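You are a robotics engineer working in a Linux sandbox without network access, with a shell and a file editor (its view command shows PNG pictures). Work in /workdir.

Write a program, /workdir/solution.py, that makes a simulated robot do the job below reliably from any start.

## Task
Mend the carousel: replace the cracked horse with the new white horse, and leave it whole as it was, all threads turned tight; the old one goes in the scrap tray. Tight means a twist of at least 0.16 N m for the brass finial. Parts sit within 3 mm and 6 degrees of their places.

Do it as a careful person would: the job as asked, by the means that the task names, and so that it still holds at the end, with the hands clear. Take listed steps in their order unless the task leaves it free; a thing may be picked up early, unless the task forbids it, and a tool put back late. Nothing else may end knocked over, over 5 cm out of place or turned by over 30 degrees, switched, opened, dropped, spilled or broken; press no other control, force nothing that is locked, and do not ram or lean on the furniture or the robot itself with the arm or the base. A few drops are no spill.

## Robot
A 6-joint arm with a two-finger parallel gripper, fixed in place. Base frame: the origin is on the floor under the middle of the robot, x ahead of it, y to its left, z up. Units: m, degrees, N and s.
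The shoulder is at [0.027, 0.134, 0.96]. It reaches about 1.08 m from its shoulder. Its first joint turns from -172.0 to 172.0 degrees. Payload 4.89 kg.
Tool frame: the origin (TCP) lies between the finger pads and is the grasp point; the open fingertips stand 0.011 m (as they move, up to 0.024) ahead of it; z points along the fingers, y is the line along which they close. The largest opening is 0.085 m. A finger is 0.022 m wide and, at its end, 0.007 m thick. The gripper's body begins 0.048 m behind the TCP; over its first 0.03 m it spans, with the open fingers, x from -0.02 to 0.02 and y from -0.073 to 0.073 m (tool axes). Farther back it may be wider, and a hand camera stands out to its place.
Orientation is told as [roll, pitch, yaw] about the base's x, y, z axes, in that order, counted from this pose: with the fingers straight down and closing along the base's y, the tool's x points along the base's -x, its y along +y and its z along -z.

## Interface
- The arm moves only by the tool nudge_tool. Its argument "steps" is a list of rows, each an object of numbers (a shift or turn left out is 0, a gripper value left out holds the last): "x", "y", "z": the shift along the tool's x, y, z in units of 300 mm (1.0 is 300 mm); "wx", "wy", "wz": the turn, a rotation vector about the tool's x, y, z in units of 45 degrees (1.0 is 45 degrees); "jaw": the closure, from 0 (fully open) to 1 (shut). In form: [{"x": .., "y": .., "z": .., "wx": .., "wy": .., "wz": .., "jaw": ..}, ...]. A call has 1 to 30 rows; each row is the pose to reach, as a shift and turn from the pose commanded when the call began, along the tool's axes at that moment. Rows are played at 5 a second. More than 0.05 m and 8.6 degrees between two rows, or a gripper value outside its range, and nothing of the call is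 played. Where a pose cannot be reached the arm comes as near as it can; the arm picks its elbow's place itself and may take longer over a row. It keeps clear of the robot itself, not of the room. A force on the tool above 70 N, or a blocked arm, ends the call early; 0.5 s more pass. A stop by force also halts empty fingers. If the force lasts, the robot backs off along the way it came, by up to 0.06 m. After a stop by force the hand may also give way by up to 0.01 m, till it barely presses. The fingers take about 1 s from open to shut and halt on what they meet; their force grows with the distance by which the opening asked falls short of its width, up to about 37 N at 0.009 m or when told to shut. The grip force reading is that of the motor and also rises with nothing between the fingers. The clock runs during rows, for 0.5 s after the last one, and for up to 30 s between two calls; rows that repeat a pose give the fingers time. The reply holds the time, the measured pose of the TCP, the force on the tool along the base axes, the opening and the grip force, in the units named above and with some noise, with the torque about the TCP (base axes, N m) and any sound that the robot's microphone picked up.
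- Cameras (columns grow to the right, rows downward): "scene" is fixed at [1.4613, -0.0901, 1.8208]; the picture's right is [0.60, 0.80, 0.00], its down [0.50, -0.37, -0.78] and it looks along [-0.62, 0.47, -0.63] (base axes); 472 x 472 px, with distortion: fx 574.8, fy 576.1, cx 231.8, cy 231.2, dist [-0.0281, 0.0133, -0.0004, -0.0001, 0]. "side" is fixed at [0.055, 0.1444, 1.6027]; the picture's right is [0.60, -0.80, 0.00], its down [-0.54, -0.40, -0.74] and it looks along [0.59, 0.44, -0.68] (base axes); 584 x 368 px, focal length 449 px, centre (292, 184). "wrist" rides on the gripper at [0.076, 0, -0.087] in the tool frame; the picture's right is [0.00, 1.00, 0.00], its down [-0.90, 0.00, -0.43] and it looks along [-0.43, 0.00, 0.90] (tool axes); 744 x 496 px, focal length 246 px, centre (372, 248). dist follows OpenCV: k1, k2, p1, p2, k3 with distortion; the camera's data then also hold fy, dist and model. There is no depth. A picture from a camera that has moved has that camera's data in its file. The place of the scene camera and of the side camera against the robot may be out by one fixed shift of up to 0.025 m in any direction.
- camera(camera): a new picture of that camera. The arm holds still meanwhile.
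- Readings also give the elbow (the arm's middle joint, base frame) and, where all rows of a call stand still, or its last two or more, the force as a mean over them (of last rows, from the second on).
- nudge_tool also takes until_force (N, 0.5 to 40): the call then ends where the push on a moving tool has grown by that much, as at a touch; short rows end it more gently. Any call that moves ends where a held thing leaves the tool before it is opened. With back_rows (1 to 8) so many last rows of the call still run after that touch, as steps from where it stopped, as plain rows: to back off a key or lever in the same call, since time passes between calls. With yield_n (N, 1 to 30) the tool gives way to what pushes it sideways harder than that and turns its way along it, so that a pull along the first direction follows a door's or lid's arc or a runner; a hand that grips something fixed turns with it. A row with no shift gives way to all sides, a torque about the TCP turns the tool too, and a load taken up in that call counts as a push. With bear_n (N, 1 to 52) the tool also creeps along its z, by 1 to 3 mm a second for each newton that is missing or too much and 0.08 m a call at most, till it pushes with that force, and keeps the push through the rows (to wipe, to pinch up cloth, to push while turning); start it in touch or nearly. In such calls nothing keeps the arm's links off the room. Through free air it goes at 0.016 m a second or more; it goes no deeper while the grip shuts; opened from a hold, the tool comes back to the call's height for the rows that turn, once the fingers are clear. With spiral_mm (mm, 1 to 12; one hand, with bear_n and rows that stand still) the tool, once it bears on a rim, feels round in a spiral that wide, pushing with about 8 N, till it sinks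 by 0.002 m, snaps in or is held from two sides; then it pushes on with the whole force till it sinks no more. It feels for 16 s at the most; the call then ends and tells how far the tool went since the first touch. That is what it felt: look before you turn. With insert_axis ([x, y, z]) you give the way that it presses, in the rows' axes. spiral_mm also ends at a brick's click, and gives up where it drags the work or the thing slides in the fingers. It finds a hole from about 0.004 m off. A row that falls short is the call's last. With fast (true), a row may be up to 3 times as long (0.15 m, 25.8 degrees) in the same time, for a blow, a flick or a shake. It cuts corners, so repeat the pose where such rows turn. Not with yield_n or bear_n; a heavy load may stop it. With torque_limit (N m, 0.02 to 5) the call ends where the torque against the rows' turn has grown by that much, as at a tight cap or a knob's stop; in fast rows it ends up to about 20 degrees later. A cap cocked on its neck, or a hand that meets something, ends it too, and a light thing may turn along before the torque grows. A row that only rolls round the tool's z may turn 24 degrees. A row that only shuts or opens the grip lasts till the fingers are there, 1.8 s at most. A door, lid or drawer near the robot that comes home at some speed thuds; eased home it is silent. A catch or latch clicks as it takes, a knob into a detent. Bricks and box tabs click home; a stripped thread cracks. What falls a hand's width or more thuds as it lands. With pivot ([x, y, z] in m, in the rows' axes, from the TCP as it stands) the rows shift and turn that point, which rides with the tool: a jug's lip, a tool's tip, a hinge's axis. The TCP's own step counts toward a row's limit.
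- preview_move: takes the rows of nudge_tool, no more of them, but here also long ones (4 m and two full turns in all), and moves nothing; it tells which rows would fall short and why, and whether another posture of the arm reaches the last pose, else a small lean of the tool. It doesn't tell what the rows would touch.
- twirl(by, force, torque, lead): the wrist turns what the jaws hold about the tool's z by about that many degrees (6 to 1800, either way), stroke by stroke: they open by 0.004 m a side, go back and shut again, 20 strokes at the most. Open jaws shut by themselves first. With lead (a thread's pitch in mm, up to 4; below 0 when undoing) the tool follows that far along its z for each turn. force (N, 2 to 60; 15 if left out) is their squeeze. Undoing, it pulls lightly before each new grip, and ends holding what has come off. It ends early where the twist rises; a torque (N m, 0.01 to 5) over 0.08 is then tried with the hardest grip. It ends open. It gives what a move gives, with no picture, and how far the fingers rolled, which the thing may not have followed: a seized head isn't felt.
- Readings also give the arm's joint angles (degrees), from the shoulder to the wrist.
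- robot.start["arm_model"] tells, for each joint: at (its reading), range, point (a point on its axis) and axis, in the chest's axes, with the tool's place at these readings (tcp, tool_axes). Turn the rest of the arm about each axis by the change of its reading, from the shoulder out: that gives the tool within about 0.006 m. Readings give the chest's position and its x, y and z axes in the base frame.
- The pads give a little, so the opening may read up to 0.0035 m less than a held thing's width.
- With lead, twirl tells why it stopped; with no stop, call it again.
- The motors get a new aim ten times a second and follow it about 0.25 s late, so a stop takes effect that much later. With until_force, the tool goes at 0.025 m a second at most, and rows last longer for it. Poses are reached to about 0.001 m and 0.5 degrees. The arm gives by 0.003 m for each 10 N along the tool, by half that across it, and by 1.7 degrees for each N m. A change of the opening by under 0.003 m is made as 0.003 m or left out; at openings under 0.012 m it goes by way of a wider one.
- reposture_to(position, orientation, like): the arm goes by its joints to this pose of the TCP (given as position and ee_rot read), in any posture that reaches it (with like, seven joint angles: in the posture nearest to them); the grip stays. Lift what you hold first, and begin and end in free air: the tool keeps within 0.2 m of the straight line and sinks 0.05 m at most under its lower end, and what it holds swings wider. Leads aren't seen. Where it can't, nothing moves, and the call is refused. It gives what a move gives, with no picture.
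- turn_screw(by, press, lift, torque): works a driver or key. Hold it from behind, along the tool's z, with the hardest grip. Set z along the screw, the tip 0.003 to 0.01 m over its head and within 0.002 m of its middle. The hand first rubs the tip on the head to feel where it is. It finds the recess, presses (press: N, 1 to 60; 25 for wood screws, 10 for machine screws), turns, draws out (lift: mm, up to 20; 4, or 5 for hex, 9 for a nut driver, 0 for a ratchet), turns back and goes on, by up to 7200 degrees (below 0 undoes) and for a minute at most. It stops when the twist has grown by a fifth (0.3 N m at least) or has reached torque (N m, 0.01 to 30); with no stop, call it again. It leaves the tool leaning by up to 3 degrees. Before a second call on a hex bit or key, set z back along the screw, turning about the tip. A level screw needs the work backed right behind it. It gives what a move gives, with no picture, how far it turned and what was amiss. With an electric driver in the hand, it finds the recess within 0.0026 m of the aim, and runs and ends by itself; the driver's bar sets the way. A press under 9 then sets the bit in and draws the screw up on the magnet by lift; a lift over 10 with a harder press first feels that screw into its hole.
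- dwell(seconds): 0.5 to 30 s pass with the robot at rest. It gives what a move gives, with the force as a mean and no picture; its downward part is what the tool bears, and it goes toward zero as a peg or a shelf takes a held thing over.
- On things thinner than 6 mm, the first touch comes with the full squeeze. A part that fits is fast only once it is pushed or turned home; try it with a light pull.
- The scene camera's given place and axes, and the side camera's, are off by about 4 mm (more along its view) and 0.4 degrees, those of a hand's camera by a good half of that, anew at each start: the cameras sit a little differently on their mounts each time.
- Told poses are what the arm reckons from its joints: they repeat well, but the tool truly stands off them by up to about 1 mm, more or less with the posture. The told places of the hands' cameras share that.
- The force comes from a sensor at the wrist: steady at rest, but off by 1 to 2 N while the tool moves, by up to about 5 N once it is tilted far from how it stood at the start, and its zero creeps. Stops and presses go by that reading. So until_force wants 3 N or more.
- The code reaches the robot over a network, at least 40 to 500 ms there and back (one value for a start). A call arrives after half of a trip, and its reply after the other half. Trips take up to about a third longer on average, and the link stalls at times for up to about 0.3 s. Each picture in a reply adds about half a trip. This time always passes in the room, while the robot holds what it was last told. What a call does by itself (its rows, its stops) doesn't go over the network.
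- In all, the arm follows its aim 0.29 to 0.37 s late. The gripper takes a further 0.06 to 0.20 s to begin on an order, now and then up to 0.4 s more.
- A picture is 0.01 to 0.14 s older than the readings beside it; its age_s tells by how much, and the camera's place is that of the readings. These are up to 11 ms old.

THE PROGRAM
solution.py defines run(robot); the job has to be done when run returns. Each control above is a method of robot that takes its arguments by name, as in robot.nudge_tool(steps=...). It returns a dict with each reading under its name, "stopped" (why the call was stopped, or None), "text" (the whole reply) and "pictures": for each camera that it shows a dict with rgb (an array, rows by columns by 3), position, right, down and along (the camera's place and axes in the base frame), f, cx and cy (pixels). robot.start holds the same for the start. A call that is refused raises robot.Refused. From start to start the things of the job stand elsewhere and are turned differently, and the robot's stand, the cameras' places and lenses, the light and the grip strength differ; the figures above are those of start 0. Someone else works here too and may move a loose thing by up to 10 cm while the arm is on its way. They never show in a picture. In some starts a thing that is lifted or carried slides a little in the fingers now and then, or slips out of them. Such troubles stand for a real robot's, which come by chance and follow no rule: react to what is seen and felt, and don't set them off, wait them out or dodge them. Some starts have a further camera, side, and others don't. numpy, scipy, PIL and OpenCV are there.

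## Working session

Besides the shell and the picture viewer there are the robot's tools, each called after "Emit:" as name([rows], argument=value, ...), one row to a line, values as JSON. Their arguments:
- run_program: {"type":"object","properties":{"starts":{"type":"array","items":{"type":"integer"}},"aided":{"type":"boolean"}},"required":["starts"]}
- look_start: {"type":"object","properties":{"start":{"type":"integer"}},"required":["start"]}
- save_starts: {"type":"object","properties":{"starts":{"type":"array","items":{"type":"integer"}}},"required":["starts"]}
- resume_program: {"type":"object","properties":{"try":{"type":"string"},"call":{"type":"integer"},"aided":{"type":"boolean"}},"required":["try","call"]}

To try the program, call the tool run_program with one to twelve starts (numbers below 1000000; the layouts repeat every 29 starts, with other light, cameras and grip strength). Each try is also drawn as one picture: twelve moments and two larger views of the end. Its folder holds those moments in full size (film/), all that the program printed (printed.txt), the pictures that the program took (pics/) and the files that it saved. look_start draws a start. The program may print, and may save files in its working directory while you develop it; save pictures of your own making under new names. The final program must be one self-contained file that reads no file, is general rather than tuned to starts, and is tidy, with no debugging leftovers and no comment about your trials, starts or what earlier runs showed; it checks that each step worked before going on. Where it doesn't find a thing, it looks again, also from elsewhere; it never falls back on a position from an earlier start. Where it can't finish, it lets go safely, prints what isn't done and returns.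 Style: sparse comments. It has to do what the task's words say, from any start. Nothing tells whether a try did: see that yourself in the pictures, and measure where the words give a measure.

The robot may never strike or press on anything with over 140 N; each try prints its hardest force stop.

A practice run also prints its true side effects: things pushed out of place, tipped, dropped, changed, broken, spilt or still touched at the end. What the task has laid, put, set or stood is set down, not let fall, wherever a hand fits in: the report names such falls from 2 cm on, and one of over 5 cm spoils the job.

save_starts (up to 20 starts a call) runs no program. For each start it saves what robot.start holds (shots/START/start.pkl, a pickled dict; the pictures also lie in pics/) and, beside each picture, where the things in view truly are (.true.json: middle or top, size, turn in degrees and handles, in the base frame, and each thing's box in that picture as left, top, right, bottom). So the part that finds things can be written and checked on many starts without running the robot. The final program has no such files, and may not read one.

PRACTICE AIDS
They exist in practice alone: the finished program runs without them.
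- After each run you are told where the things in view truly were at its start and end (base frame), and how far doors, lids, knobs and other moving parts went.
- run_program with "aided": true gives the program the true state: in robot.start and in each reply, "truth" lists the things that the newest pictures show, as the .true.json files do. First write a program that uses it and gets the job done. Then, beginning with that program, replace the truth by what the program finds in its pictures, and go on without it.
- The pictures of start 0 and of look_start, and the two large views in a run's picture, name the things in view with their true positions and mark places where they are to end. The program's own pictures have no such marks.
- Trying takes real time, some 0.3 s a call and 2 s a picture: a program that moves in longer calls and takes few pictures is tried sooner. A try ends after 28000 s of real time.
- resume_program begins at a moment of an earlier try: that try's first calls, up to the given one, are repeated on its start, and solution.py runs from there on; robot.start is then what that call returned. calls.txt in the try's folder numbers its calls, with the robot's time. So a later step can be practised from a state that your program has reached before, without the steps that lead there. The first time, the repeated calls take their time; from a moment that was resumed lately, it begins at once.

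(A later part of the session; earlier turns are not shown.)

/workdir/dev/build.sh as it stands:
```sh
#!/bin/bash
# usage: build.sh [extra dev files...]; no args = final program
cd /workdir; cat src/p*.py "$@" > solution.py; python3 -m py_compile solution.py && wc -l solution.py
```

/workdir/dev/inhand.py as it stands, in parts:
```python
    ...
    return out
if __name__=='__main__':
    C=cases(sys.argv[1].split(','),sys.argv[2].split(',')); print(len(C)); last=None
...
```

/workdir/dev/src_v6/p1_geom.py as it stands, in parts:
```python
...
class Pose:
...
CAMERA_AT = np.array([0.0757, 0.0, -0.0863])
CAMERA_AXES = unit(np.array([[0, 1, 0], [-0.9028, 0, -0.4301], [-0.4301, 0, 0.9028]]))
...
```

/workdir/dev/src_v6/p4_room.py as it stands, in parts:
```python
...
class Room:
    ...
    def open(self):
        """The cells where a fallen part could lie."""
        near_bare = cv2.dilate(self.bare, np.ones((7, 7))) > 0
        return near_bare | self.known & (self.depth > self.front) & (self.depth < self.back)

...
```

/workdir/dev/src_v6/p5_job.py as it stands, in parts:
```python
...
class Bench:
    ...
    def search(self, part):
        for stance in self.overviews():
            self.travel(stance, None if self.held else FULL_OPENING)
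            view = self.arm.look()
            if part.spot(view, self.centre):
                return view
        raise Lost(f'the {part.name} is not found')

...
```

View /tmp/a.png

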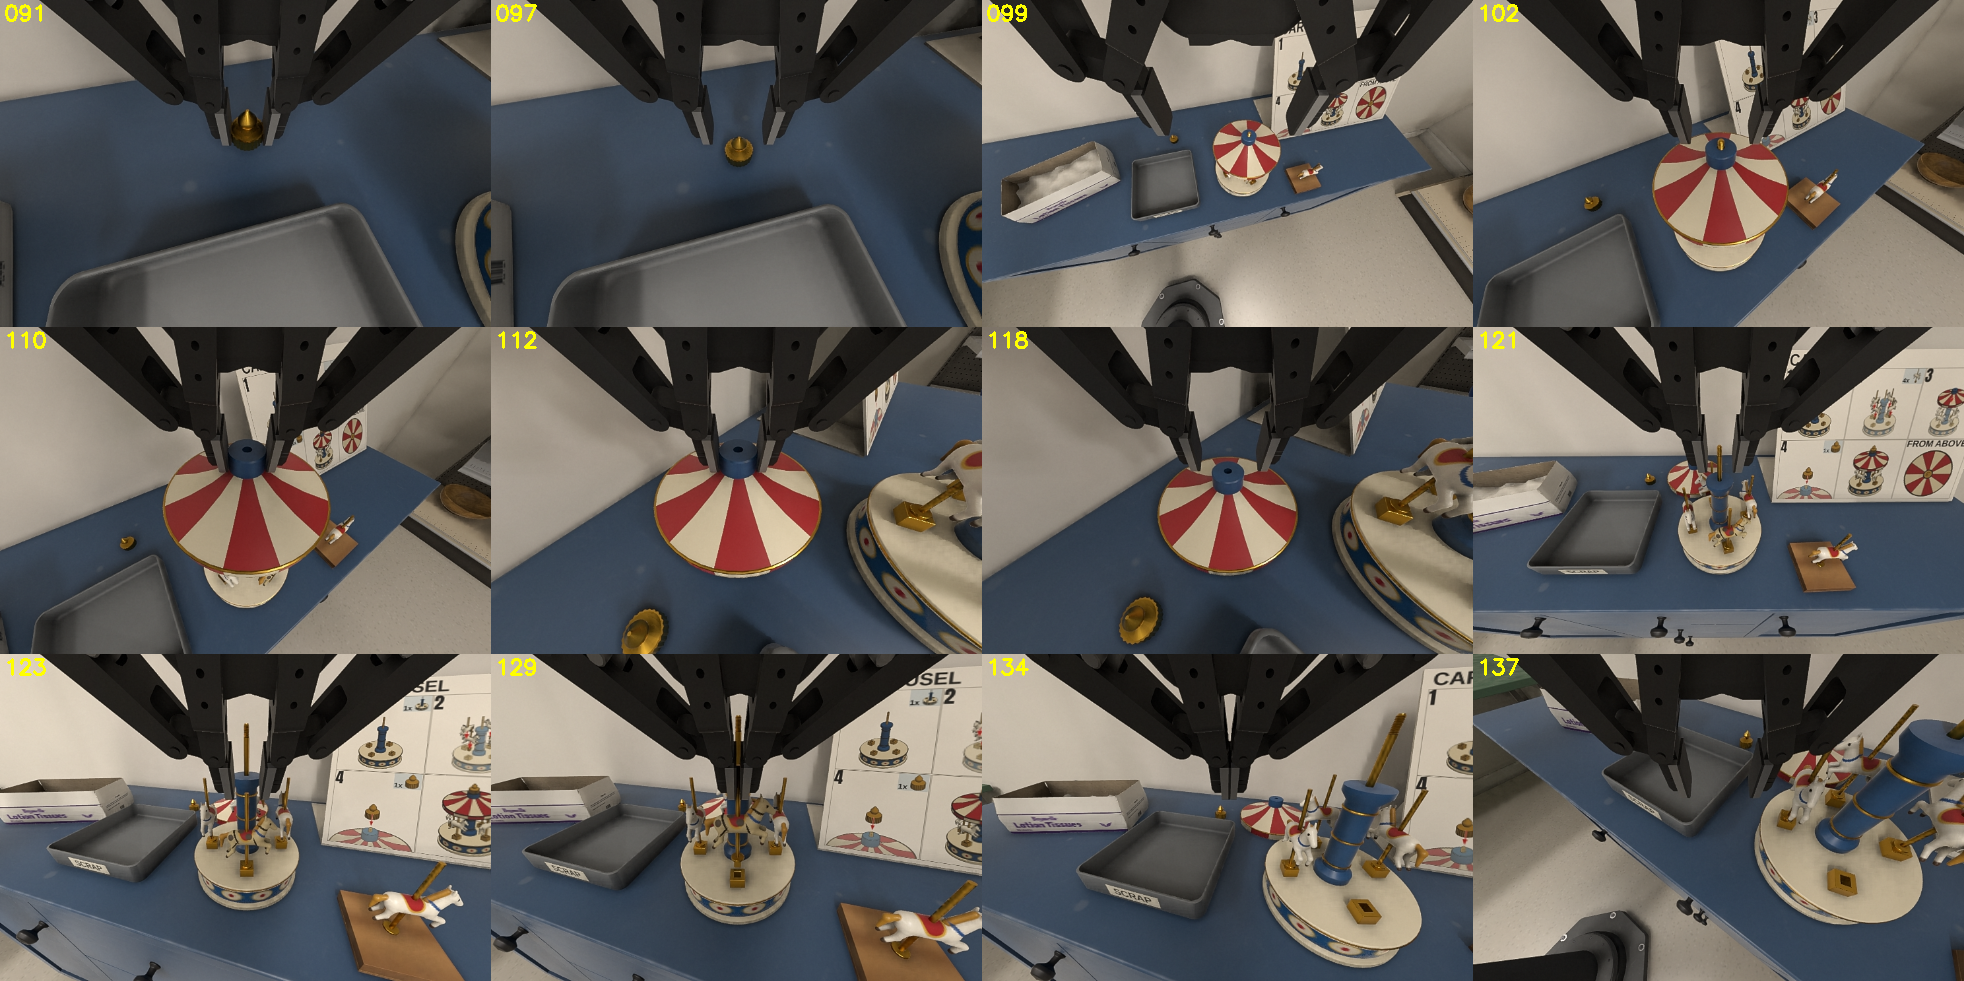

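```bash
cd /workdir; cat > dev/edge.py <<'EOF'
import glob,re,sys,numpy as np
rows={}
for f in sorted(glob.glob('/workdir/runs/0[234]*_start*/printed.txt')):
    run=f.split('/')[-2]; t=open(f).read()
    if run[:3] not in sys.argv[1:]: continue
    m=re.search(r'MOUNT .* facing (\S+) front (\S+) back (\S+)',t)
    if not m: continue
    a=np.radians(float(m[1])); n=np.array([np.cos(a),np.sin(a)]); fr=float(m[2])
    d=lambda s:np.array(s.split(),float)[:2]@n-fr*1000
    g=lambda pat:[round(d(x)) for x in re.findall(pat,t)]
    car=g(r'SPOT carousel v\d+ \[(.*?)\]')[:1]; tray=g(r'SPOT tray v\d+ \[(.*?)\]')[:1]; blk=g(r'SPOT block v\d+ \[(.*?)\]')[:1]
    old=g(r'HAND cracked horse \[(.*?)\]')[:1]; new=g(r'HAND new horse \[(.*?)\]')[:3]
    rows[int(run.split('start')[1])%29]=(run,'facing',m[1],'car',car,'old',old,'tray',tray,'block',blk,'new',new,'depth %.0f'%(1000*(float(m[3])-fr)))
for k in sorted(rows): print(k,*rows[k])
EOF
python3 dev/edge.py 028 029 031 036 038; cat dev/mkplan.sh; ls dev
```

```text
0 038_start2001 facing 90.0 car [250] old [204] tray [130] block [74] new [74, 167, 204] depth 410
1 036_start2002 facing 90.0 car [204] old [156] tray [131] block [69] new [70, 156, 156] depth 415
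2 036_start2003 facing 90.0 car [160] old [110] tray [135] block [93] new [93, 21, 93] depth 415
3 036_start2004 facing 90.0 car [120] old [71] tray [132] block [81] new [81, 58, 71] depth 410
4 036_start2005 facing 90.0 car [160] old [112] tray [134] block [95] new [95, 85, 112] depth 415
5 036_start2006 facing 90.0 car [150] old [100] tray [135] block [112] new [112, 100, 100] depth 415
6 036_start2007 facing 90.0 car [234] old [188] tray [130] block [52] new [52, 140, 188] depth 410
7 038_start2008 facing 90.0 car [120] old [70] tray [135] block [70] new [71, 72, 70] depth 415
8 038_start2009 facing 90.0 car [255] old [] tray [133] block [92] new [92, 176, 208] depth 415
9 038_start2010 facing 90.0 car [125] old [79] tray [131] block [70] new [71, 94, 78] depth 410
10 038_start2011 facing 90.0 car [139] old [93] tray [131] block [70] new [71, 106, 93] depth 410
11 038_start2012 facing 90.0 car [145] old [96] tray [130] block [101] new [100, 74, 96] depth 410
12 038_start2013 facing 90.0 car [210] old [162] tray [131] block [87] new [87, 167, 162] depth 410
13 038_start2014 facing 89.1 car [290] old [240] tray [125] block [77] new [78, 221, 241] depth 412
14 031_start72 facing 90.0 car [115] old [65] tray [135] block [143] new [143, 58, 64] depth 415
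15 031_start73 facing 90.0 car [120] old [72] tray [130] block [57] new [57, 78, 70] depth 410
16 028_start74 facing 90.0 car [119] old [70] tray [130] block [59] new [59, 63, 70] depth 410
17 031_start75 facing 90.0 car [115] old [68] tray [134] block [99] new [101, 35, 68] depth 410
18 038_start76 facing 90.0 car [160] old [110] tray [130] block [69] new [69, 106, 111] depth 410
19 038_start19 facing 90.0 car [216] old [173] tray [137] block [99] new [100, 129, 173] depth 415
20 028_start78 facing 90.0 car [224] old [176] tray [130] block [89] new [89, 173, 174] depth 410
21 031_start79 facing 90.0 car [195] old [159] tray [135] block [102] new [102, 162, 158] depth 415
22 028_start80 facing 90.0 car [206] old [165] tray [136] block [105] new [104, 115, 166] depth 420
23 028_start81 facing 90.0 car [225] old [175] tray [134] block [74] new [75, 158, 176] depth 415
24 036_start1996 facing 90.0 car [145] old [95] tray [134] block [78] new [78, 92, 96] depth 415
25 036_start1997 facing 90.0 car [164] old [128] tray [130] block [117] new [117, 130, 127] depth 410
26 036_start1998 facing 90.0 car [139] old [90] tray [132] block [80] new [81, 79, 90] depth 410
27 038_start56 facing 90.0 car [150] old [102] tray [130] block [50] new [51, 116, 103] depth 410
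28 038_start2000 facing 90.0 car [125] old [76] tray [134] block [66] new [66, 68, 76] depth 415
#!/bin/bash
# usage: mkplan.sh seed "python dict expr using r(a,b)"
cat > /workdir/dev/plan.py <<F

_run1 = run
def run(robot):
    _rng.seed(str(robot.start['position']) + str(robot.start['pictures']['scene']['position']) + '$1')
    r = _rng.randint
    _plan.update($2)
    print('PLAN', _plan)
    _run1(robot)
F
/workdir/dev/build.sh dev/hook.py dev/inject.py dev/plan.py
D.json
askew.py
base.py
bench.py
block_test.py
build.sh
calib_test.py
cam.py
collect.py
data.py
drops.py
e1.py
e2.py
e3.py
e4.py
e5.py
e6.py
e7.py
e8.py
ed.py
edge.py
ev.sh
final_032.py
final_039.py
final_044.py
find.py
four_test.py
h52.py
h52b.py
hard.py
hard2.py
hook.py
horse.py
inhand.py
inhand2.py
inhand3.py
inject.py
jumps.py
lib.py
lint.py
m1.png
m2.png
m3.png
m3.py
margins.py
mkplan.sh
models.py
mont.py
mount0.npy
moves.py
near.py
o.png
o1.txt
o2.txt
only_survey.py
p2.tmp
plan.py
probe_end.py
probe_state.py
probe_tight.py
reach.py
rect.py
shape.py
shape2.py
shove.py
show.py
src_v1
src_v2
src_v3
src_v4
src_v5
src_v6
st.py
st.sh
summ.py
t1.py
t10.py
t11.py
t12.py
t13.py
t14.py
t15.py
t16.py
t17.py
t18.py
t2.py
t3.py
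t4.py
t5.py
t6.py
t7.py
t8.py
t9.py
t_tilt.py
track.py
```

Emit:
run_program(starts=[4024,4025,4026,4027,4028,4046,4048,4045,4038,4034,4047,4040])

```text
start 4024: the program ran to its end; ended at 450 s after 247 calls; force stops 0; side effects: none; picture: runs/046_start4024/film.png
truly, at the start (base frame, m): carousel base middle [0.614, 0.634, 0.899], turned -37.0 degrees; white horse middle [0.81, 0.533, 0.855], turned 18.0 degrees; white horse middle [0.654, 0.604, 0.891], turned 53.0 degrees; white horse middle [0.643, 0.674, 0.891], turned 143.0 degrees; white horse middle [0.573, 0.663, 0.891], turned -127.0 degrees; striped canopy middle [0.614, 0.634, 0.961], turned -37.0 degrees; brass finial middle [0.614, 0.634, 1.004], turned -37.0 degrees; cracked horse middle [0.584, 0.593, 0.891], turned -37.0 degrees; scrap tray top [0.405, 0.565, 0.804], turned 0.0 degrees
truly, at the end (base frame, m): carousel base middle [0.614, 0.633, 0.899], turned -37.0 degrees; white horse middle [0.585, 0.593, 0.891], turned -39.0 degrees; white horse middle [0.654, 0.604, 0.891], turned 53.0 degrees; white horse middle [0.644, 0.673, 0.891], turned 143.0 degrees; white horse middle [0.574, 0.662, 0.891], turned -127.0 degrees; striped canopy middle [0.614, 0.632, 0.961], turned -37.0 degrees; brass finial middle [0.614, 0.633, 1.004], turned -30.0 degrees; cracked horse middle [0.4, 0.559, 0.811], turned -36.0 degrees; scrap tray top [0.405, 0.564, 0.804], turned 0.0 degrees; scrap tray middle [0.405, 0.564, 0.817], turned 0.0 degrees
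truly, parts that move: top wrapping sideboard drawer slides from 0 (shut) to 308 (open) mm: 0 at the start, 0 to 0 on the way, 0 at the end; middle wrapping sideboard drawer slides from 0 (shut) to 308 (open) mm: 0 at the start, 0 to 0 on the way, 0 at the end
The carousel is mended.

start 4025: the program ran to its end; ended at 477 s after 252 calls; force stops 0; side effects: none; picture: runs/046_start4025/film.png
truly, at the start (base frame, m): carousel base middle [0.561, 0.657, 0.899], turned -5.0 degrees; white horse middle [0.697, 0.507, 0.855], turned -10.0 degrees; white horse middle [0.611, 0.654, 0.891], turned 85.0 degrees; white horse middle [0.564, 0.707, 0.891], turned 175.0 degrees; white horse middle [0.511, 0.661, 0.891], turned -95.0 degrees; striped canopy middle [0.561, 0.657, 0.961], turned -5.0 degrees; brass finial middle [0.561, 0.657, 1.004], turned -5.0 degrees; cracked horse middle [0.557, 0.607, 0.891], turned -5.0 degrees; scrap tray top [0.355, 0.565, 0.804], turned 0.0 degrees; tissue box middle [0.099, 0.629, 0.836], turned 18.0 degrees
truly, at the end (base frame, m): carousel base middle [0.561, 0.656, 0.899], turned -5.0 degrees; white horse middle [0.557, 0.606, 0.891], turned -6.0 degrees; white horse middle [0.61, 0.653, 0.891], turned 85.0 degrees; white horse middle [0.564, 0.706, 0.891], turned 175.0 degrees; striped canopy middle [0.561, 0.656, 0.961], turned -5.0 degrees; brass finial middle [0.561, 0.656, 1.004], turned 30.0 degrees; cracked horse middle [0.354, 0.556, 0.811], turned -23.0 degrees; scrap tray top [0.355, 0.564, 0.804], turned 0.0 degrees; scrap tray middle [0.355, 0.564, 0.817], turned 0.0 degrees; wooden block middle [0.696, 0.507, 0.808], turned -10.0 degrees
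truly, parts that move: top wrapping sideboard drawer slides from 0 (shut) to 308 (open) mm: 0 at the start, 0 to 0 on the way, 0 at the end; middle wrapping sideboard drawer slides from 0 (shut) to 308 (open) mm: 0 at the start, 0 to 0 on the way, 0 at the end
The carousel is mended.

start 4026: the program ran to its end; ended at 566 s after 291 calls; force stops 0; side effects: none; picture: runs/046_start4026/film.png
truly, at the start (base frame, m): carousel base middle [0.6, 0.625, 0.899], turned 6.0 degrees; white horse middle [0.797, 0.559, 0.855], turned 28.0 degrees; white horse middle [0.649, 0.631, 0.891], turned 96.0 degrees; white horse middle [0.593, 0.675, 0.891], turned -174.0 degrees; white horse middle [0.55, 0.619, 0.891], turned -84.0 degrees; striped canopy middle [0.6, 0.625, 0.961], turned 6.0 degrees; brass finial middle [0.6, 0.625, 1.004], turned 6.0 degrees; cracked horse middle [0.606, 0.575, 0.891], turned 6.0 degrees; scrap tray top [0.405, 0.615, 0.804], turned 0.0 degrees; tissue box middle [0.149, 0.679, 0.836], turned 18.0 degrees
truly, at the end (base frame, m): carousel base middle [0.6, 0.625, 0.899], turned 6.0 degrees; white horse middle [0.607, 0.576, 0.891], turned 6.0 degrees; white horse middle [0.65, 0.632, 0.891], turned 96.0 degrees; white horse middle [0.594, 0.675, 0.891], turned -174.0 degrees; white horse middle [0.55, 0.619, 0.891], turned -84.0 degrees; striped canopy middle [0.6, 0.625, 0.961], turned 6.0 degrees; brass finial middle [0.6, 0.625, 1.004], turned 75.0 degrees; cracked horse middle [0.412, 0.62, 0.811], turned 108.0 degrees; scrap tray top [0.405, 0.615, 0.804], turned 0.0 degrees; scrap tray middle [0.405, 0.615, 0.817], turned 0.0 degrees
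truly, parts that move: top wrapping sideboard drawer slides from 0 (shut) to 308 (open) mm: 0 at the start, 0 to 0 on the way, 0 at the end
Could not put the canopy back: stopped in row 7: the held thing left the tool; the commanded pose is now the measured one.
Could not put the canopy back: stopped in row 4: the held thing left the tool; the commanded pose is now the measured one.
The carousel is mended.

start 4027: the program ran to its end; ended at 456 s after 247 calls; force stops 0; side effects: none; picture: runs/046_start4027/film.png
truly, at the start (base frame, m): carousel base middle [0.516, 0.598, 0.899], turned 42.0 degrees; white horse middle [0.703, 0.551, 0.855], turned -8.0 degrees; white horse middle [0.553, 0.632, 0.891], turned 132.0 degrees; white horse middle [0.482, 0.635, 0.891], turned -138.0 degrees; white horse middle [0.479, 0.564, 0.891], turned -48.0 degrees; striped canopy middle [0.516, 0.598, 0.961], turned 42.0 degrees; brass finial middle [0.516, 0.598, 1.004], turned 42.0 degrees; cracked horse middle [0.55, 0.562, 0.891], turned 42.0 degrees; scrap tray top [0.305, 0.565, 0.804], turned 0.0 degrees
truly, at the end (base frame, m): carousel base middle [0.516, 0.598, 0.899], turned 42.0 degrees; white horse middle [0.55, 0.561, 0.891], turned 42.0 degrees; white horse middle [0.552, 0.632, 0.891], turned 132.0 degrees; white horse middle [0.482, 0.635, 0.891], turned -138.0 degrees; white horse middle [0.479, 0.564, 0.891], turned -48.0 degrees; striped canopy middle [0.516, 0.597, 0.961], turned 42.0 degrees; brass finial middle [0.516, 0.598, 1.004], turned 115.0 degrees; cracked horse middle [0.298, 0.558, 0.811], turned -39.0 degrees; scrap tray top [0.305, 0.565, 0.804], turned 0.0 degrees; scrap tray middle [0.305,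 0.565, 0.817], turned 0.0 degrees; wooden block middle [0.702, 0.551, 0.808], turned -8.0 degrees
truly, parts that move: top wrapping sideboard drawer slides from 0 (shut) to 308 (open) mm: 0 at the start, 0 to 0 on the way, 0 at the end; middle wrapping sideboard drawer slides from 0 (shut) to 308 (open) mm: 0 at the start, 0 to 0 on the way, 0 at the end
The carousel is mended.

start 4028: the program ran to its end; ended at 453 s after 238 calls; force stops 0; side effects: none; picture: runs/046_start4028/film.png
truly, at the start (base frame, m): carousel base middle [0.468, 0.673, 0.899], turned 0.0 degrees; white horse middle [0.68, 0.614, 0.855], turned 14.0 degrees; white horse middle [0.518, 0.674, 0.891], turned 90.0 degrees; white horse middle [0.468, 0.723, 0.891], turned 180.0 degrees; white horse middle [0.418, 0.672, 0.891], turned -90.0 degrees; striped canopy middle [0.468, 0.673, 0.961], turned 0.0 degrees; brass finial middle [0.468, 0.673, 1.004], turned 0.0 degrees; cracked horse middle [0.469, 0.623, 0.891], turned 0.0 degrees; scrap tray top [0.255, 0.665, 0.804], turned 0.0 degrees
truly, at the end (base frame, m): carousel base middle [0.469, 0.673, 0.899], turned 0.0 degrees; white horse middle [0.47, 0.623, 0.891], turned 0.0 degrees; white horse middle [0.519, 0.673, 0.891], turned 90.0 degrees; white horse middle [0.468, 0.723, 0.891], turned 180.0 degrees; white horse middle [0.419, 0.672, 0.891], turned -90.0 degrees; striped canopy middle [0.47, 0.672, 0.961], turned -1.0 degrees; brass finial middle [0.469, 0.673, 1.004], turned 67.0 degrees; cracked horse middle [0.248, 0.66, 0.811], turned -60.0 degrees; scrap tray top [0.255, 0.665, 0.804], turned 0.0 degrees; scrap tray middle [0.255, 0.665, 0.817], turned 0.0 degrees
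truly, parts that move: top wrapping sideboard drawer slides from 0 (shut) to 308 (open) mm: 0 at the start, 0 to 0 on the way, 0 at the end; middle wrapping sideboard drawer slides from 0 (shut) to 308 (open) mm: 0 at the start, 0 to 0 on the way, 0 at the end
The carousel is mended.

start 4046: the program ran to its end; ended at 604 s after 256 calls; force stops 0; side effects: none; picture: runs/046_start4046/film.png
truly, at the start (base frame, m): carousel base middle [0.424, 0.555, 0.899], turned 14.0 degrees; white horse middle [0.591, 0.492, 0.855], turned 2.0 degrees; white horse middle [0.472, 0.568, 0.891], turned 104.0 degrees; white horse middle [0.411, 0.603, 0.891], turned -166.0 degrees; white horse middle [0.376, 0.542, 0.891], turned -76.0 degrees; striped canopy middle [0.424, 0.555, 0.961], turned 14.0 degrees; brass finial middle [0.424, 0.555, 1.004], turned 14.0 degrees; cracked horse middle [0.437, 0.507, 0.891], turned 14.0 degrees; scrap tray top [0.205, 0.565, 0.804], turned 0.0 degrees; tissue box middle [-0.052, 0.629, 0.836], turned 18.0 degrees; scrap tray middle [0.205, 0.565, 0.817], turned 0.0 degrees
truly, at the end (base frame, m): carousel base middle [0.424, 0.555, 0.899], turned 14.0 degrees; white horse middle [0.438, 0.506, 0.891], turned 14.0 degrees; white horse middle [0.472, 0.568, 0.891], turned 104.0 degrees; white horse middle [0.411, 0.603, 0.891], turned -166.0 degrees; white horse middle [0.376, 0.541, 0.891], turned -76.0 degrees; striped canopy middle [0.423, 0.555, 0.961], turned 14.0 degrees; brass finial middle [0.332, 0.799, 0.809], turned -64.0 degrees; cracked horse middle [0.203, 0.558, 0.811], turned -24.0 degrees; scrap tray top [0.205, 0.564, 0.804], turned 0.0 degrees; scrap tray middle [0.205,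 0.564, 0.817], turned 0.0 degrees; wooden block middle [0.59, 0.492, 0.808], turned 2.0 degrees
truly, parts that move: top wrapping sideboard drawer slides from 0 (shut) to 308 (open) mm: 0 at the start, 0 to 0 on the way, 0 at the end; middle wrapping sideboard drawer slides from 0 (shut) to 308 (open) mm: 0 at the start, 0 to 0 on the way, 0 at the end
Could not screw the finial tight: stopped in row 7: the held thing left the tool; the commanded pose is now the measured one.
Could not screw the finial tight: stopped in row 8: the held thing left the tool; the commanded pose is now the measured one.
Could not screw the finial tight: the finial lies where the fingers cannot get at it.
Not done: screw the finial tight.

start 4048: the program ran to its end; ended at 589 s after 290 calls; force stops 0; side effects: none; picture: runs/046_start4048/film.png
truly, at the start (base frame, m): carousel base middle [0.462, 0.596, 0.899], turned -19.0 degrees; white horse middle [0.704, 0.581, 0.855], turned -3.0 degrees; white horse middle [0.509, 0.581, 0.891], turned 71.0 degrees; white horse middle [0.478, 0.644, 0.891], turned 161.0 degrees; white horse middle [0.414, 0.612, 0.891], turned -109.0 degrees; striped canopy middle [0.462, 0.596, 0.961], turned -19.0 degrees; brass finial middle [0.462, 0.596, 1.004], turned -19.0 degrees; cracked horse middle [0.446, 0.549, 0.891], turned -19.0 degrees; scrap tray top [0.255, 0.615, 0.804], turned 0.0 degrees; tissue box middle [-0.001, 0.679, 0.836], turned 18.0 degrees
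truly, at the end (base frame, m): carousel base middle [0.462, 0.597, 0.899], turned -20.0 degrees; white horse middle [0.446, 0.549, 0.891], turned -20.0 degrees; white horse middle [0.509, 0.581, 0.891], turned 70.0 degrees; white horse middle [0.478, 0.644, 0.891], turned 160.0 degrees; striped canopy middle [0.462, 0.597, 0.961], turned -20.0 degrees; brass finial middle [0.462, 0.597, 1.004], turned 60.0 degrees; cracked horse middle [0.253, 0.608, 0.811], turned -19.0 degrees; scrap tray top [0.255, 0.615, 0.804], turned 0.0 degrees; scrap tray middle [0.255, 0.615, 0.817], turned 0.0 degrees
truly, parts that move: top wrapping sideboard drawer slides from 0 (shut) to 308 (open) mm: 0 at the start, 0 to 0 on the way, 0 at the end; middle wrapping sideboard drawer slides from 0 (shut) to 308 (open) mm: 0 at the start, 0 to 0 on the way, 0 at the end
Could not put the canopy back: stopped in row 4: the held thing left the tool; the commanded pose is now the measured one.
Could not screw the finial tight: the finial stands in an awkward place.
The carousel is mended.

start 4045: the program ran to its end; ended at 503 s after 242 calls; force stops 0; side effects: none; picture: runs/046_start4045/film.png
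truly, at the start (base frame, m): carousel base middle [0.517, 0.594, 0.899], turned 4.0 degrees; white horse middle [0.749, 0.622, 0.855], turned -5.0 degrees; white horse middle [0.567, 0.598, 0.891], turned 94.0 degrees; white horse middle [0.467, 0.59, 0.891], turned -86.0 degrees; striped canopy middle [0.517, 0.594, 0.961], turned 4.0 degrees; brass finial middle [0.517, 0.594, 1.004], turned 4.0 degrees; cracked horse middle [0.521, 0.544, 0.891], turned 4.0 degrees; scrap tray top [0.305, 0.615, 0.804], turned 0.0 degrees; scrap tray middle [0.305, 0.615, 0.817], turned 0.0 degrees; tissue box middle [0.049, 0.679, 0.836], turned 18.0 degrees
truly, at the end (base frame, m): carousel base middle [0.517, 0.594, 0.899], turned 4.0 degrees; white horse middle [0.521, 0.544, 0.891], turned 4.0 degrees; white horse middle [0.567, 0.598, 0.891], turned 94.0 degrees; striped canopy middle [0.517, 0.593, 0.961], turned 4.0 degrees; brass finial middle [0.517, 0.594, 1.004], turned 72.0 degrees; cracked horse middle [0.301, 0.607, 0.811], turned -35.0 degrees; scrap tray top [0.305, 0.614, 0.804], turned 0.0 degrees; scrap tray middle [0.305, 0.614, 0.817], turned 0.0 degrees
truly, parts that move: top wrapping sideboard drawer slides from 0 (shut) to 308 (open) mm: 0 at the start, 0 to 0 on the way, 0 at the end; middle wrapping sideboard drawer slides from 0 (shut) to 308 (open) mm: 0 at the start, 0 to 0 on the way, 0 at the end
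The carousel is mended.

start 4038: the program ran to its end; ended at 456 s after 248 calls; force stops 0; side effects: none; picture: runs/046_start4038/film.png
truly, at the start (base frame, m): carousel base middle [0.59, 0.6, 0.899], turned 8.0 degrees; white horse middle [0.781, 0.551, 0.855], turned -25.0 degrees; white horse middle [0.639, 0.608, 0.891], turned 98.0 degrees; white horse middle [0.581, 0.649, 0.891], turned -172.0 degrees; white horse middle [0.54, 0.592, 0.891], turned -82.0 degrees; striped canopy middle [0.59, 0.6, 0.961], turned 8.0 degrees; brass finial middle [0.59, 0.6, 1.004], turned 8.0 degrees; cracked horse middle [0.598, 0.551, 0.891], turned 8.0 degrees; scrap tray top [0.355, 0.615, 0.804], turned 0.0 degrees; tissue box middle [0.098, 0.679, 0.836], turned 18.0 degrees
truly, at the end (base frame, m): carousel base middle [0.59, 0.6, 0.899], turned 8.0 degrees; white horse middle [0.598, 0.551, 0.891], turned 9.0 degrees; white horse middle [0.639, 0.608, 0.891], turned 98.0 degrees; white horse middle [0.582, 0.649, 0.891], turned -172.0 degrees; white horse middle [0.541, 0.591, 0.891], turned -82.0 degrees; striped canopy middle [0.59, 0.599, 0.961], turned 8.0 degrees; brass finial middle [0.59, 0.6, 1.004], turned 58.0 degrees; cracked horse middle [0.348, 0.611, 0.811], turned -71.0 degrees; scrap tray top [0.355, 0.615, 0.804], turned 0.0 degrees; scrap tray middle [0.355, 0.615, 0.817], turned 0.0 degrees
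truly, parts that move: top wrapping sideboard drawer slides from 0 (shut) to 308 (open) mm: 0 at the start, 0 to 0 on the way, 0 at the end; middle wrapping sideboard drawer slides from 0 (shut) to 308 (open) mm: 0 at the start, 0 to 0 on the way, 0 at the end
The carousel is mended.

start 4034: the program ran to its end; ended at 504 s after 247 calls; force stops 0; side effects: none; picture: runs/046_start4034/film.png
truly, at the start (base frame, m): carousel base middle [0.535, 0.653, 0.899], turned -1.0 degrees; white horse middle [0.747, 0.613, 0.855], turned -30.0 degrees; white horse middle [0.585, 0.653, 0.891], turned 89.0 degrees; white horse middle [0.535, 0.703, 0.891], turned 179.0 degrees; white horse middle [0.485, 0.653, 0.891], turned -91.0 degrees; striped canopy middle [0.535, 0.653, 0.961], turned -1.0 degrees; brass finial middle [0.535, 0.653, 1.004], turned -1.0 degrees; cracked horse middle [0.535, 0.603, 0.891], turned -1.0 degrees; scrap tray top [0.305, 0.665, 0.804], turned 0.0 degrees; tissue box middle [0.049, 0.729, 0.836], turned 18.0 degrees
truly, at the end (base frame, m): carousel base middle [0.535, 0.654, 0.899], turned -1.0 degrees; white horse middle [0.535, 0.604, 0.891], turned -1.0 degrees; white horse middle [0.585, 0.654, 0.891], turned 89.0 degrees; white horse middle [0.535, 0.704, 0.891], turned 179.0 degrees; striped canopy middle [0.535, 0.654, 0.961], turned -2.0 degrees; brass finial middle [0.535, 0.654, 1.004], turned 67.0 degrees; cracked horse middle [0.297, 0.667, 0.811], turned -120.0 degrees; scrap tray top [0.305, 0.665, 0.804], turned 0.0 degrees; scrap tray middle [0.305, 0.665, 0.817], turned 0.0 degrees
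truly, parts that move: top wrapping sideboard drawer slides from 0 (shut) to 308 (open) mm: 0 at the start, 0 to 0 on the way, 0 at the end; middle wrapping sideboard drawer slides from 0 (shut) to 308 (open) mm: 0 at the start, 0 to 0 on the way, 0 at the end
The carousel is mended.

start 4047: the program ran to its end; ended at 536 s after 255 calls; force stops 0; side effects: none; picture: runs/046_start4047/film.png
truly, at the start (base frame, m): carousel base middle [0.617, 0.605, 0.899], turned 4.0 degrees; white horse middle [0.813, 0.544, 0.855], turned -10.0 degrees; white horse middle [0.667, 0.609, 0.891], turned 94.0 degrees; white horse middle [0.567, 0.601, 0.891], turned -86.0 degrees; striped canopy middle [0.617, 0.605, 0.961], turned 4.0 degrees; brass finial middle [0.617, 0.605, 1.004], turned 4.0 degrees; cracked horse middle [0.621, 0.555, 0.891], turned 4.0 degrees; scrap tray top [0.405, 0.615, 0.804], turned 0.0 degrees
truly, at the end (base frame, m): carousel base middle [0.617, 0.605, 0.899], turned 3.0 degrees; white horse middle [0.621, 0.555, 0.891], turned 3.0 degrees; white horse middle [0.667, 0.609, 0.891], turned 93.0 degrees; striped canopy middle [0.618, 0.604, 0.961], turned 3.0 degrees; brass finial middle [0.617, 0.605, 1.004], turned 72.0 degrees; cracked horse middle [0.411, 0.621, 0.811], turned 124.0 degrees; scrap tray top [0.405, 0.615, 0.804], turned 0.0 degrees; scrap tray middle [0.405, 0.615, 0.817], turned 0.0 degrees
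truly, parts that move: top wrapping sideboard drawer slides from 0 (shut) to 308 (open) mm: 0 at the start, 0 to 0 on the way, 0 at the end
The carousel is mended.

start 4040: the program ran to its end; ended at 428 s after 247 calls; force stops 0; side effects: none; picture: runs/046_start4040/film.png
truly, at the start (base frame, m): carousel base middle [0.522, 0.709, 0.899], turned 23.0 degrees; white horse middle [0.74, 0.655, 0.855], turned -22.0 degrees; white horse middle [0.568, 0.73, 0.891], turned 113.0 degrees; white horse middle [0.502, 0.755, 0.891], turned -157.0 degrees; white horse middle [0.476, 0.689, 0.891], turned -67.0 degrees; striped canopy middle [0.522, 0.709, 0.961], turned 23.0 degrees; brass finial middle [0.522, 0.709, 1.004], turned 23.0 degrees; cracked horse middle [0.542, 0.664, 0.891], turned 23.0 degrees; scrap tray top [0.305, 0.715, 0.804], turned 0.0 degrees
truly, at the end (base frame, m): carousel base middle [0.522, 0.71, 0.899], turned 23.0 degrees; white horse middle [0.542, 0.664, 0.891], turned 22.0 degrees; white horse middle [0.568, 0.73, 0.891], turned 113.0 degrees; white horse middle [0.502, 0.755, 0.891], turned -157.0 degrees; white horse middle [0.476, 0.689, 0.891], turned -67.0 degrees; striped canopy middle [0.522, 0.71, 0.961], turned 23.0 degrees; brass finial middle [0.522, 0.71, 1.004], turned 90.0 degrees; cracked horse middle [0.312, 0.719, 0.811], turned 125.0 degrees; scrap tray top [0.305, 0.715, 0.804], turned 0.0 degrees; scrap tray middle [0.305, 0.715, 0.817], turned 0.0 degrees
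truly, parts that move: top wrapping sideboard drawer slides from 0 (shut) to 308 (open) mm: 0 at the start, 0 to 0 on the way, 0 at the end
The carousel is mended.
```

```bash
cd /workdir; cat > dev/strip.py <<'EOF'
from dev.lib import *
from PIL import Image
def pic(run,n):
    R=f'/workdir/runs/{run}/pics/'
    j=json.load(open(R+n+'_wrist.json')); j['rgb']=np.array(Image.open(R+n+'_wrist.png').convert('RGB'))
    ax=np.array([j[k] for k in ('right','down','along')]); Rt=ax.T@CAMERA_AXES
    return j,Pose(np.array(j['position'])-Rt@CAMERA_AT,Rt)
def names(run): return [os.path.basename(f)[:3] for f in sorted(glob.glob(f'/workdir/runs/{run}/pics/*_wrist.png'))]
if __name__=='__main__':
    run=sys.argv[1]; N=names(run)[int(sys.argv[2]):][:int(sys.argv[3])]; ims=[]
    for n in N:
        j,t=pic(run,n); print(n,np.round(t.p,3),np.round(t.R[:,2],2))
        ims.append(cv2.putText(cv2.resize(np.ascontiguousarray(j['rgb'][::-1,::-1,::-1]),None,fx=0.55,fy=0.55),n,(4,20),0,0.7,(0,255,255),2))
    while len(ims)%4: ims.append(ims[0]*0)
    cv2.imwrite('/tmp/a.png',np.vstack([np.hstack(ims[i:i+4]) for i in range(0,len(ims),4)]))
EOF
python3 dev/strip.py 046_start4046 -20 20
```

```text
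223 [0.311 0.637 0.918] [-0.11  0.13 -0.98]
226 [0.28  0.649 0.919] [ 0.17  0.03 -0.98]
228 [0.297 0.602 0.905] [ 0.45  0.21 -0.87]
230 [0.329 0.631 0.918] [ 0.16 -0.04 -0.99]
232 [0.342 0.645 0.919] [ 0.04 -0.17 -0.98]
241 [0.305 0.705 0.853] [-0.42 -0.24 -0.88]
247 [0.312 0.685 0.918] [-0.11  0.13 -0.99]
249 [0.293 0.681 0.918] [ 0.06  0.16 -0.99]
251 [0.28  0.695 0.919] [ 0.17  0.03 -0.98]
261 [0.298 0.699 0.855] [-0.    0.05 -1.  ]
268 [0.28  0.696 0.918] [ 0.17  0.03 -0.98]
270 [0.293 0.681 0.918] [ 0.06  0.16 -0.99]
272 [0.311 0.685 0.918] [-0.12  0.13 -0.98]
282 [0.324 0.693 0.893] [ 0.06  0.41 -0.91]
284 [0.306 0.697 0.919] [ 0.17  0.03 -0.98]
286 [0.318 0.681 0.919] [ 0.06  0.16 -0.99]
289 [0.338 0.685 0.919] [-0.11  0.13 -0.99]
291 [0.372 0.76  0.905] [-0.33  0.37 -0.87]
293 [0.318 0.75  0.905] [ 0.16  0.47 -0.87]
295 [0.288 0.773 0.906] [ 0.43  0.26 -0.87]
```

View /tmp/a.png

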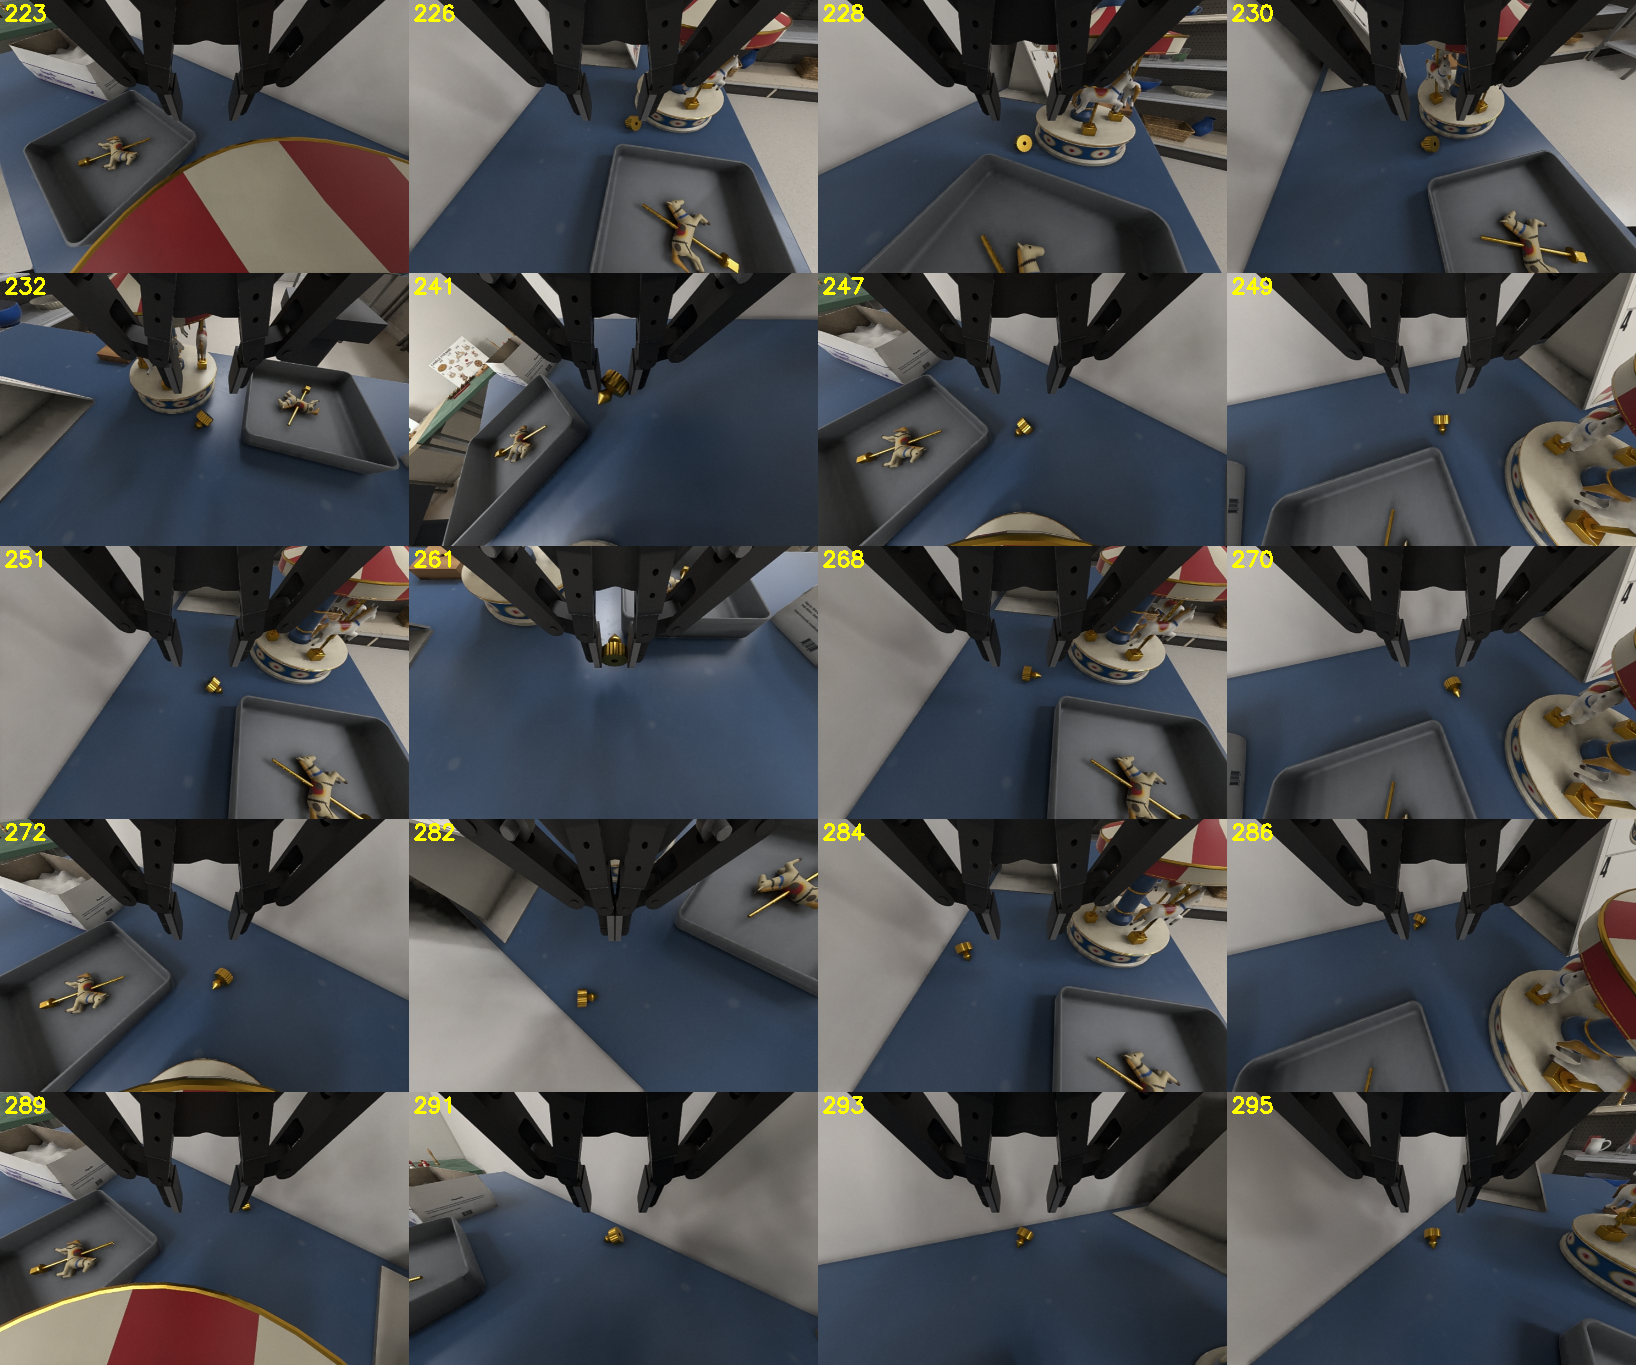

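```bash
cd /workdir; cat dev/bench.py | head -60; cat dev/hard.py | head -50
```

```text
from dev.data import *
class FakeRobot:
    start=dict(width=0.085,position=[0.4167,0.2269,1.2577],ee_rot=[0,0,0],stopped=None)
def bench(run):
    j=Job(FakeRobot()); L=open(f'/workdir/runs/{run}/printed.txt').read().split('\n')
    def pose(l):
        m=re.search(r'\[([^\]]*)\] yaw (\S+)',l); return upright(np.array([float(x) for x in m.group(1).split()])/1000,float(m.group(2)))
    j.canopy.pose=pose([l for l in L if l.startswith('MOUNT')][0]); j.centre=at_height(j.canopy.pose.p,TABLE)
    for part in (j.tray,j.block,j.base):
        c=[l for l in L if l.startswith('SPOT '+part.name) and 'NOT' not in l]
        if c: part.pose=pose(c[0])
    j.room=Room([V(run,'v%02d'%k) for k in range(2,5)],j.centre)
    j.room.see(V(run,'v00'),V(run,'v01'))
    for point, radius in ((j.centre, 0.13), (j.tray.pose.p, 0.15), (j.block.pose.p, 0.1)): j.room.explain(point, radius)
    return j
from dev.bench import *
def state(run,late):
    j=bench(run)
    if late:
        j.socket=0; j.old.pose=Pose(j.tray.pose.p+0.01*EZ,leaning(90,90)); j.new.pose=socket_pose(j.base.pose,0)
    return j
def fin(j,x,y,lean,course):
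    j.finial.pose=j.finial.resting(np.array([x/1000,y/1000,TABLE]),turned(EZ,course)@leaning(lean))
    p=j.finial.pose; p.p[:2]+=np.array([x,y])/1000-p(0.015*EZ)[:2]; return p
CASES=[('022_start10',375,937,121,12),('022_start19',804,543,90,-125),('022_start19',757,569,123,35),('022_start20',583,575,123,125),('022_start23',662,580,123,80),('022_start18',523,691,0,0)]
if __name__=='__main__':
  ims=[]
  for run,*c in CASES:
    j=state(run,True); p=fin(j,*c); ob=j.obstacles(j.finial); best=[]
    for askew in j.finial.askews:
        for k,(tool,span) in enumerate(j.finial.holds(p,askew,j.floor)):
            b=arm_balls(tool,span+0.014); cl=[clearance(b[i:i+1],ob) for i in range(len(b))]
            best.append((round(1000*min(ease(backed(tool,by),ob,span+0.014) for by in (0,0.03))),askew,k,'spare %.0f'%(1000*spare(tool)),'table %.0f'%(1000*((b[4:,2]-b[4:,3]).min()-TABLE)),'ball',int(np.argmin(cl)),round(1000*min(cl))))
    print(run,c); [print('   ',b) for b in sorted(best,reverse=True)[:3]]
    im=np.full((330,450,3),255,np.uint8); T=lambda q:(int((q[0]-0.05)*500),int((1.03-q[1])*500))
    for q in ob[np.argsort(ob[:,2])]:
        h=min((q[2]-TABLE)/0.27,1); cv2.circle(im,T(q),2,(int(255*(1-h)),100,int(255*h)),-1)
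    cv2.circle(im,T(p.p),6,(0,0,0),2); ims.append(im)
  cv2.imwrite('dev/m1.png',mont(ims,3))
```

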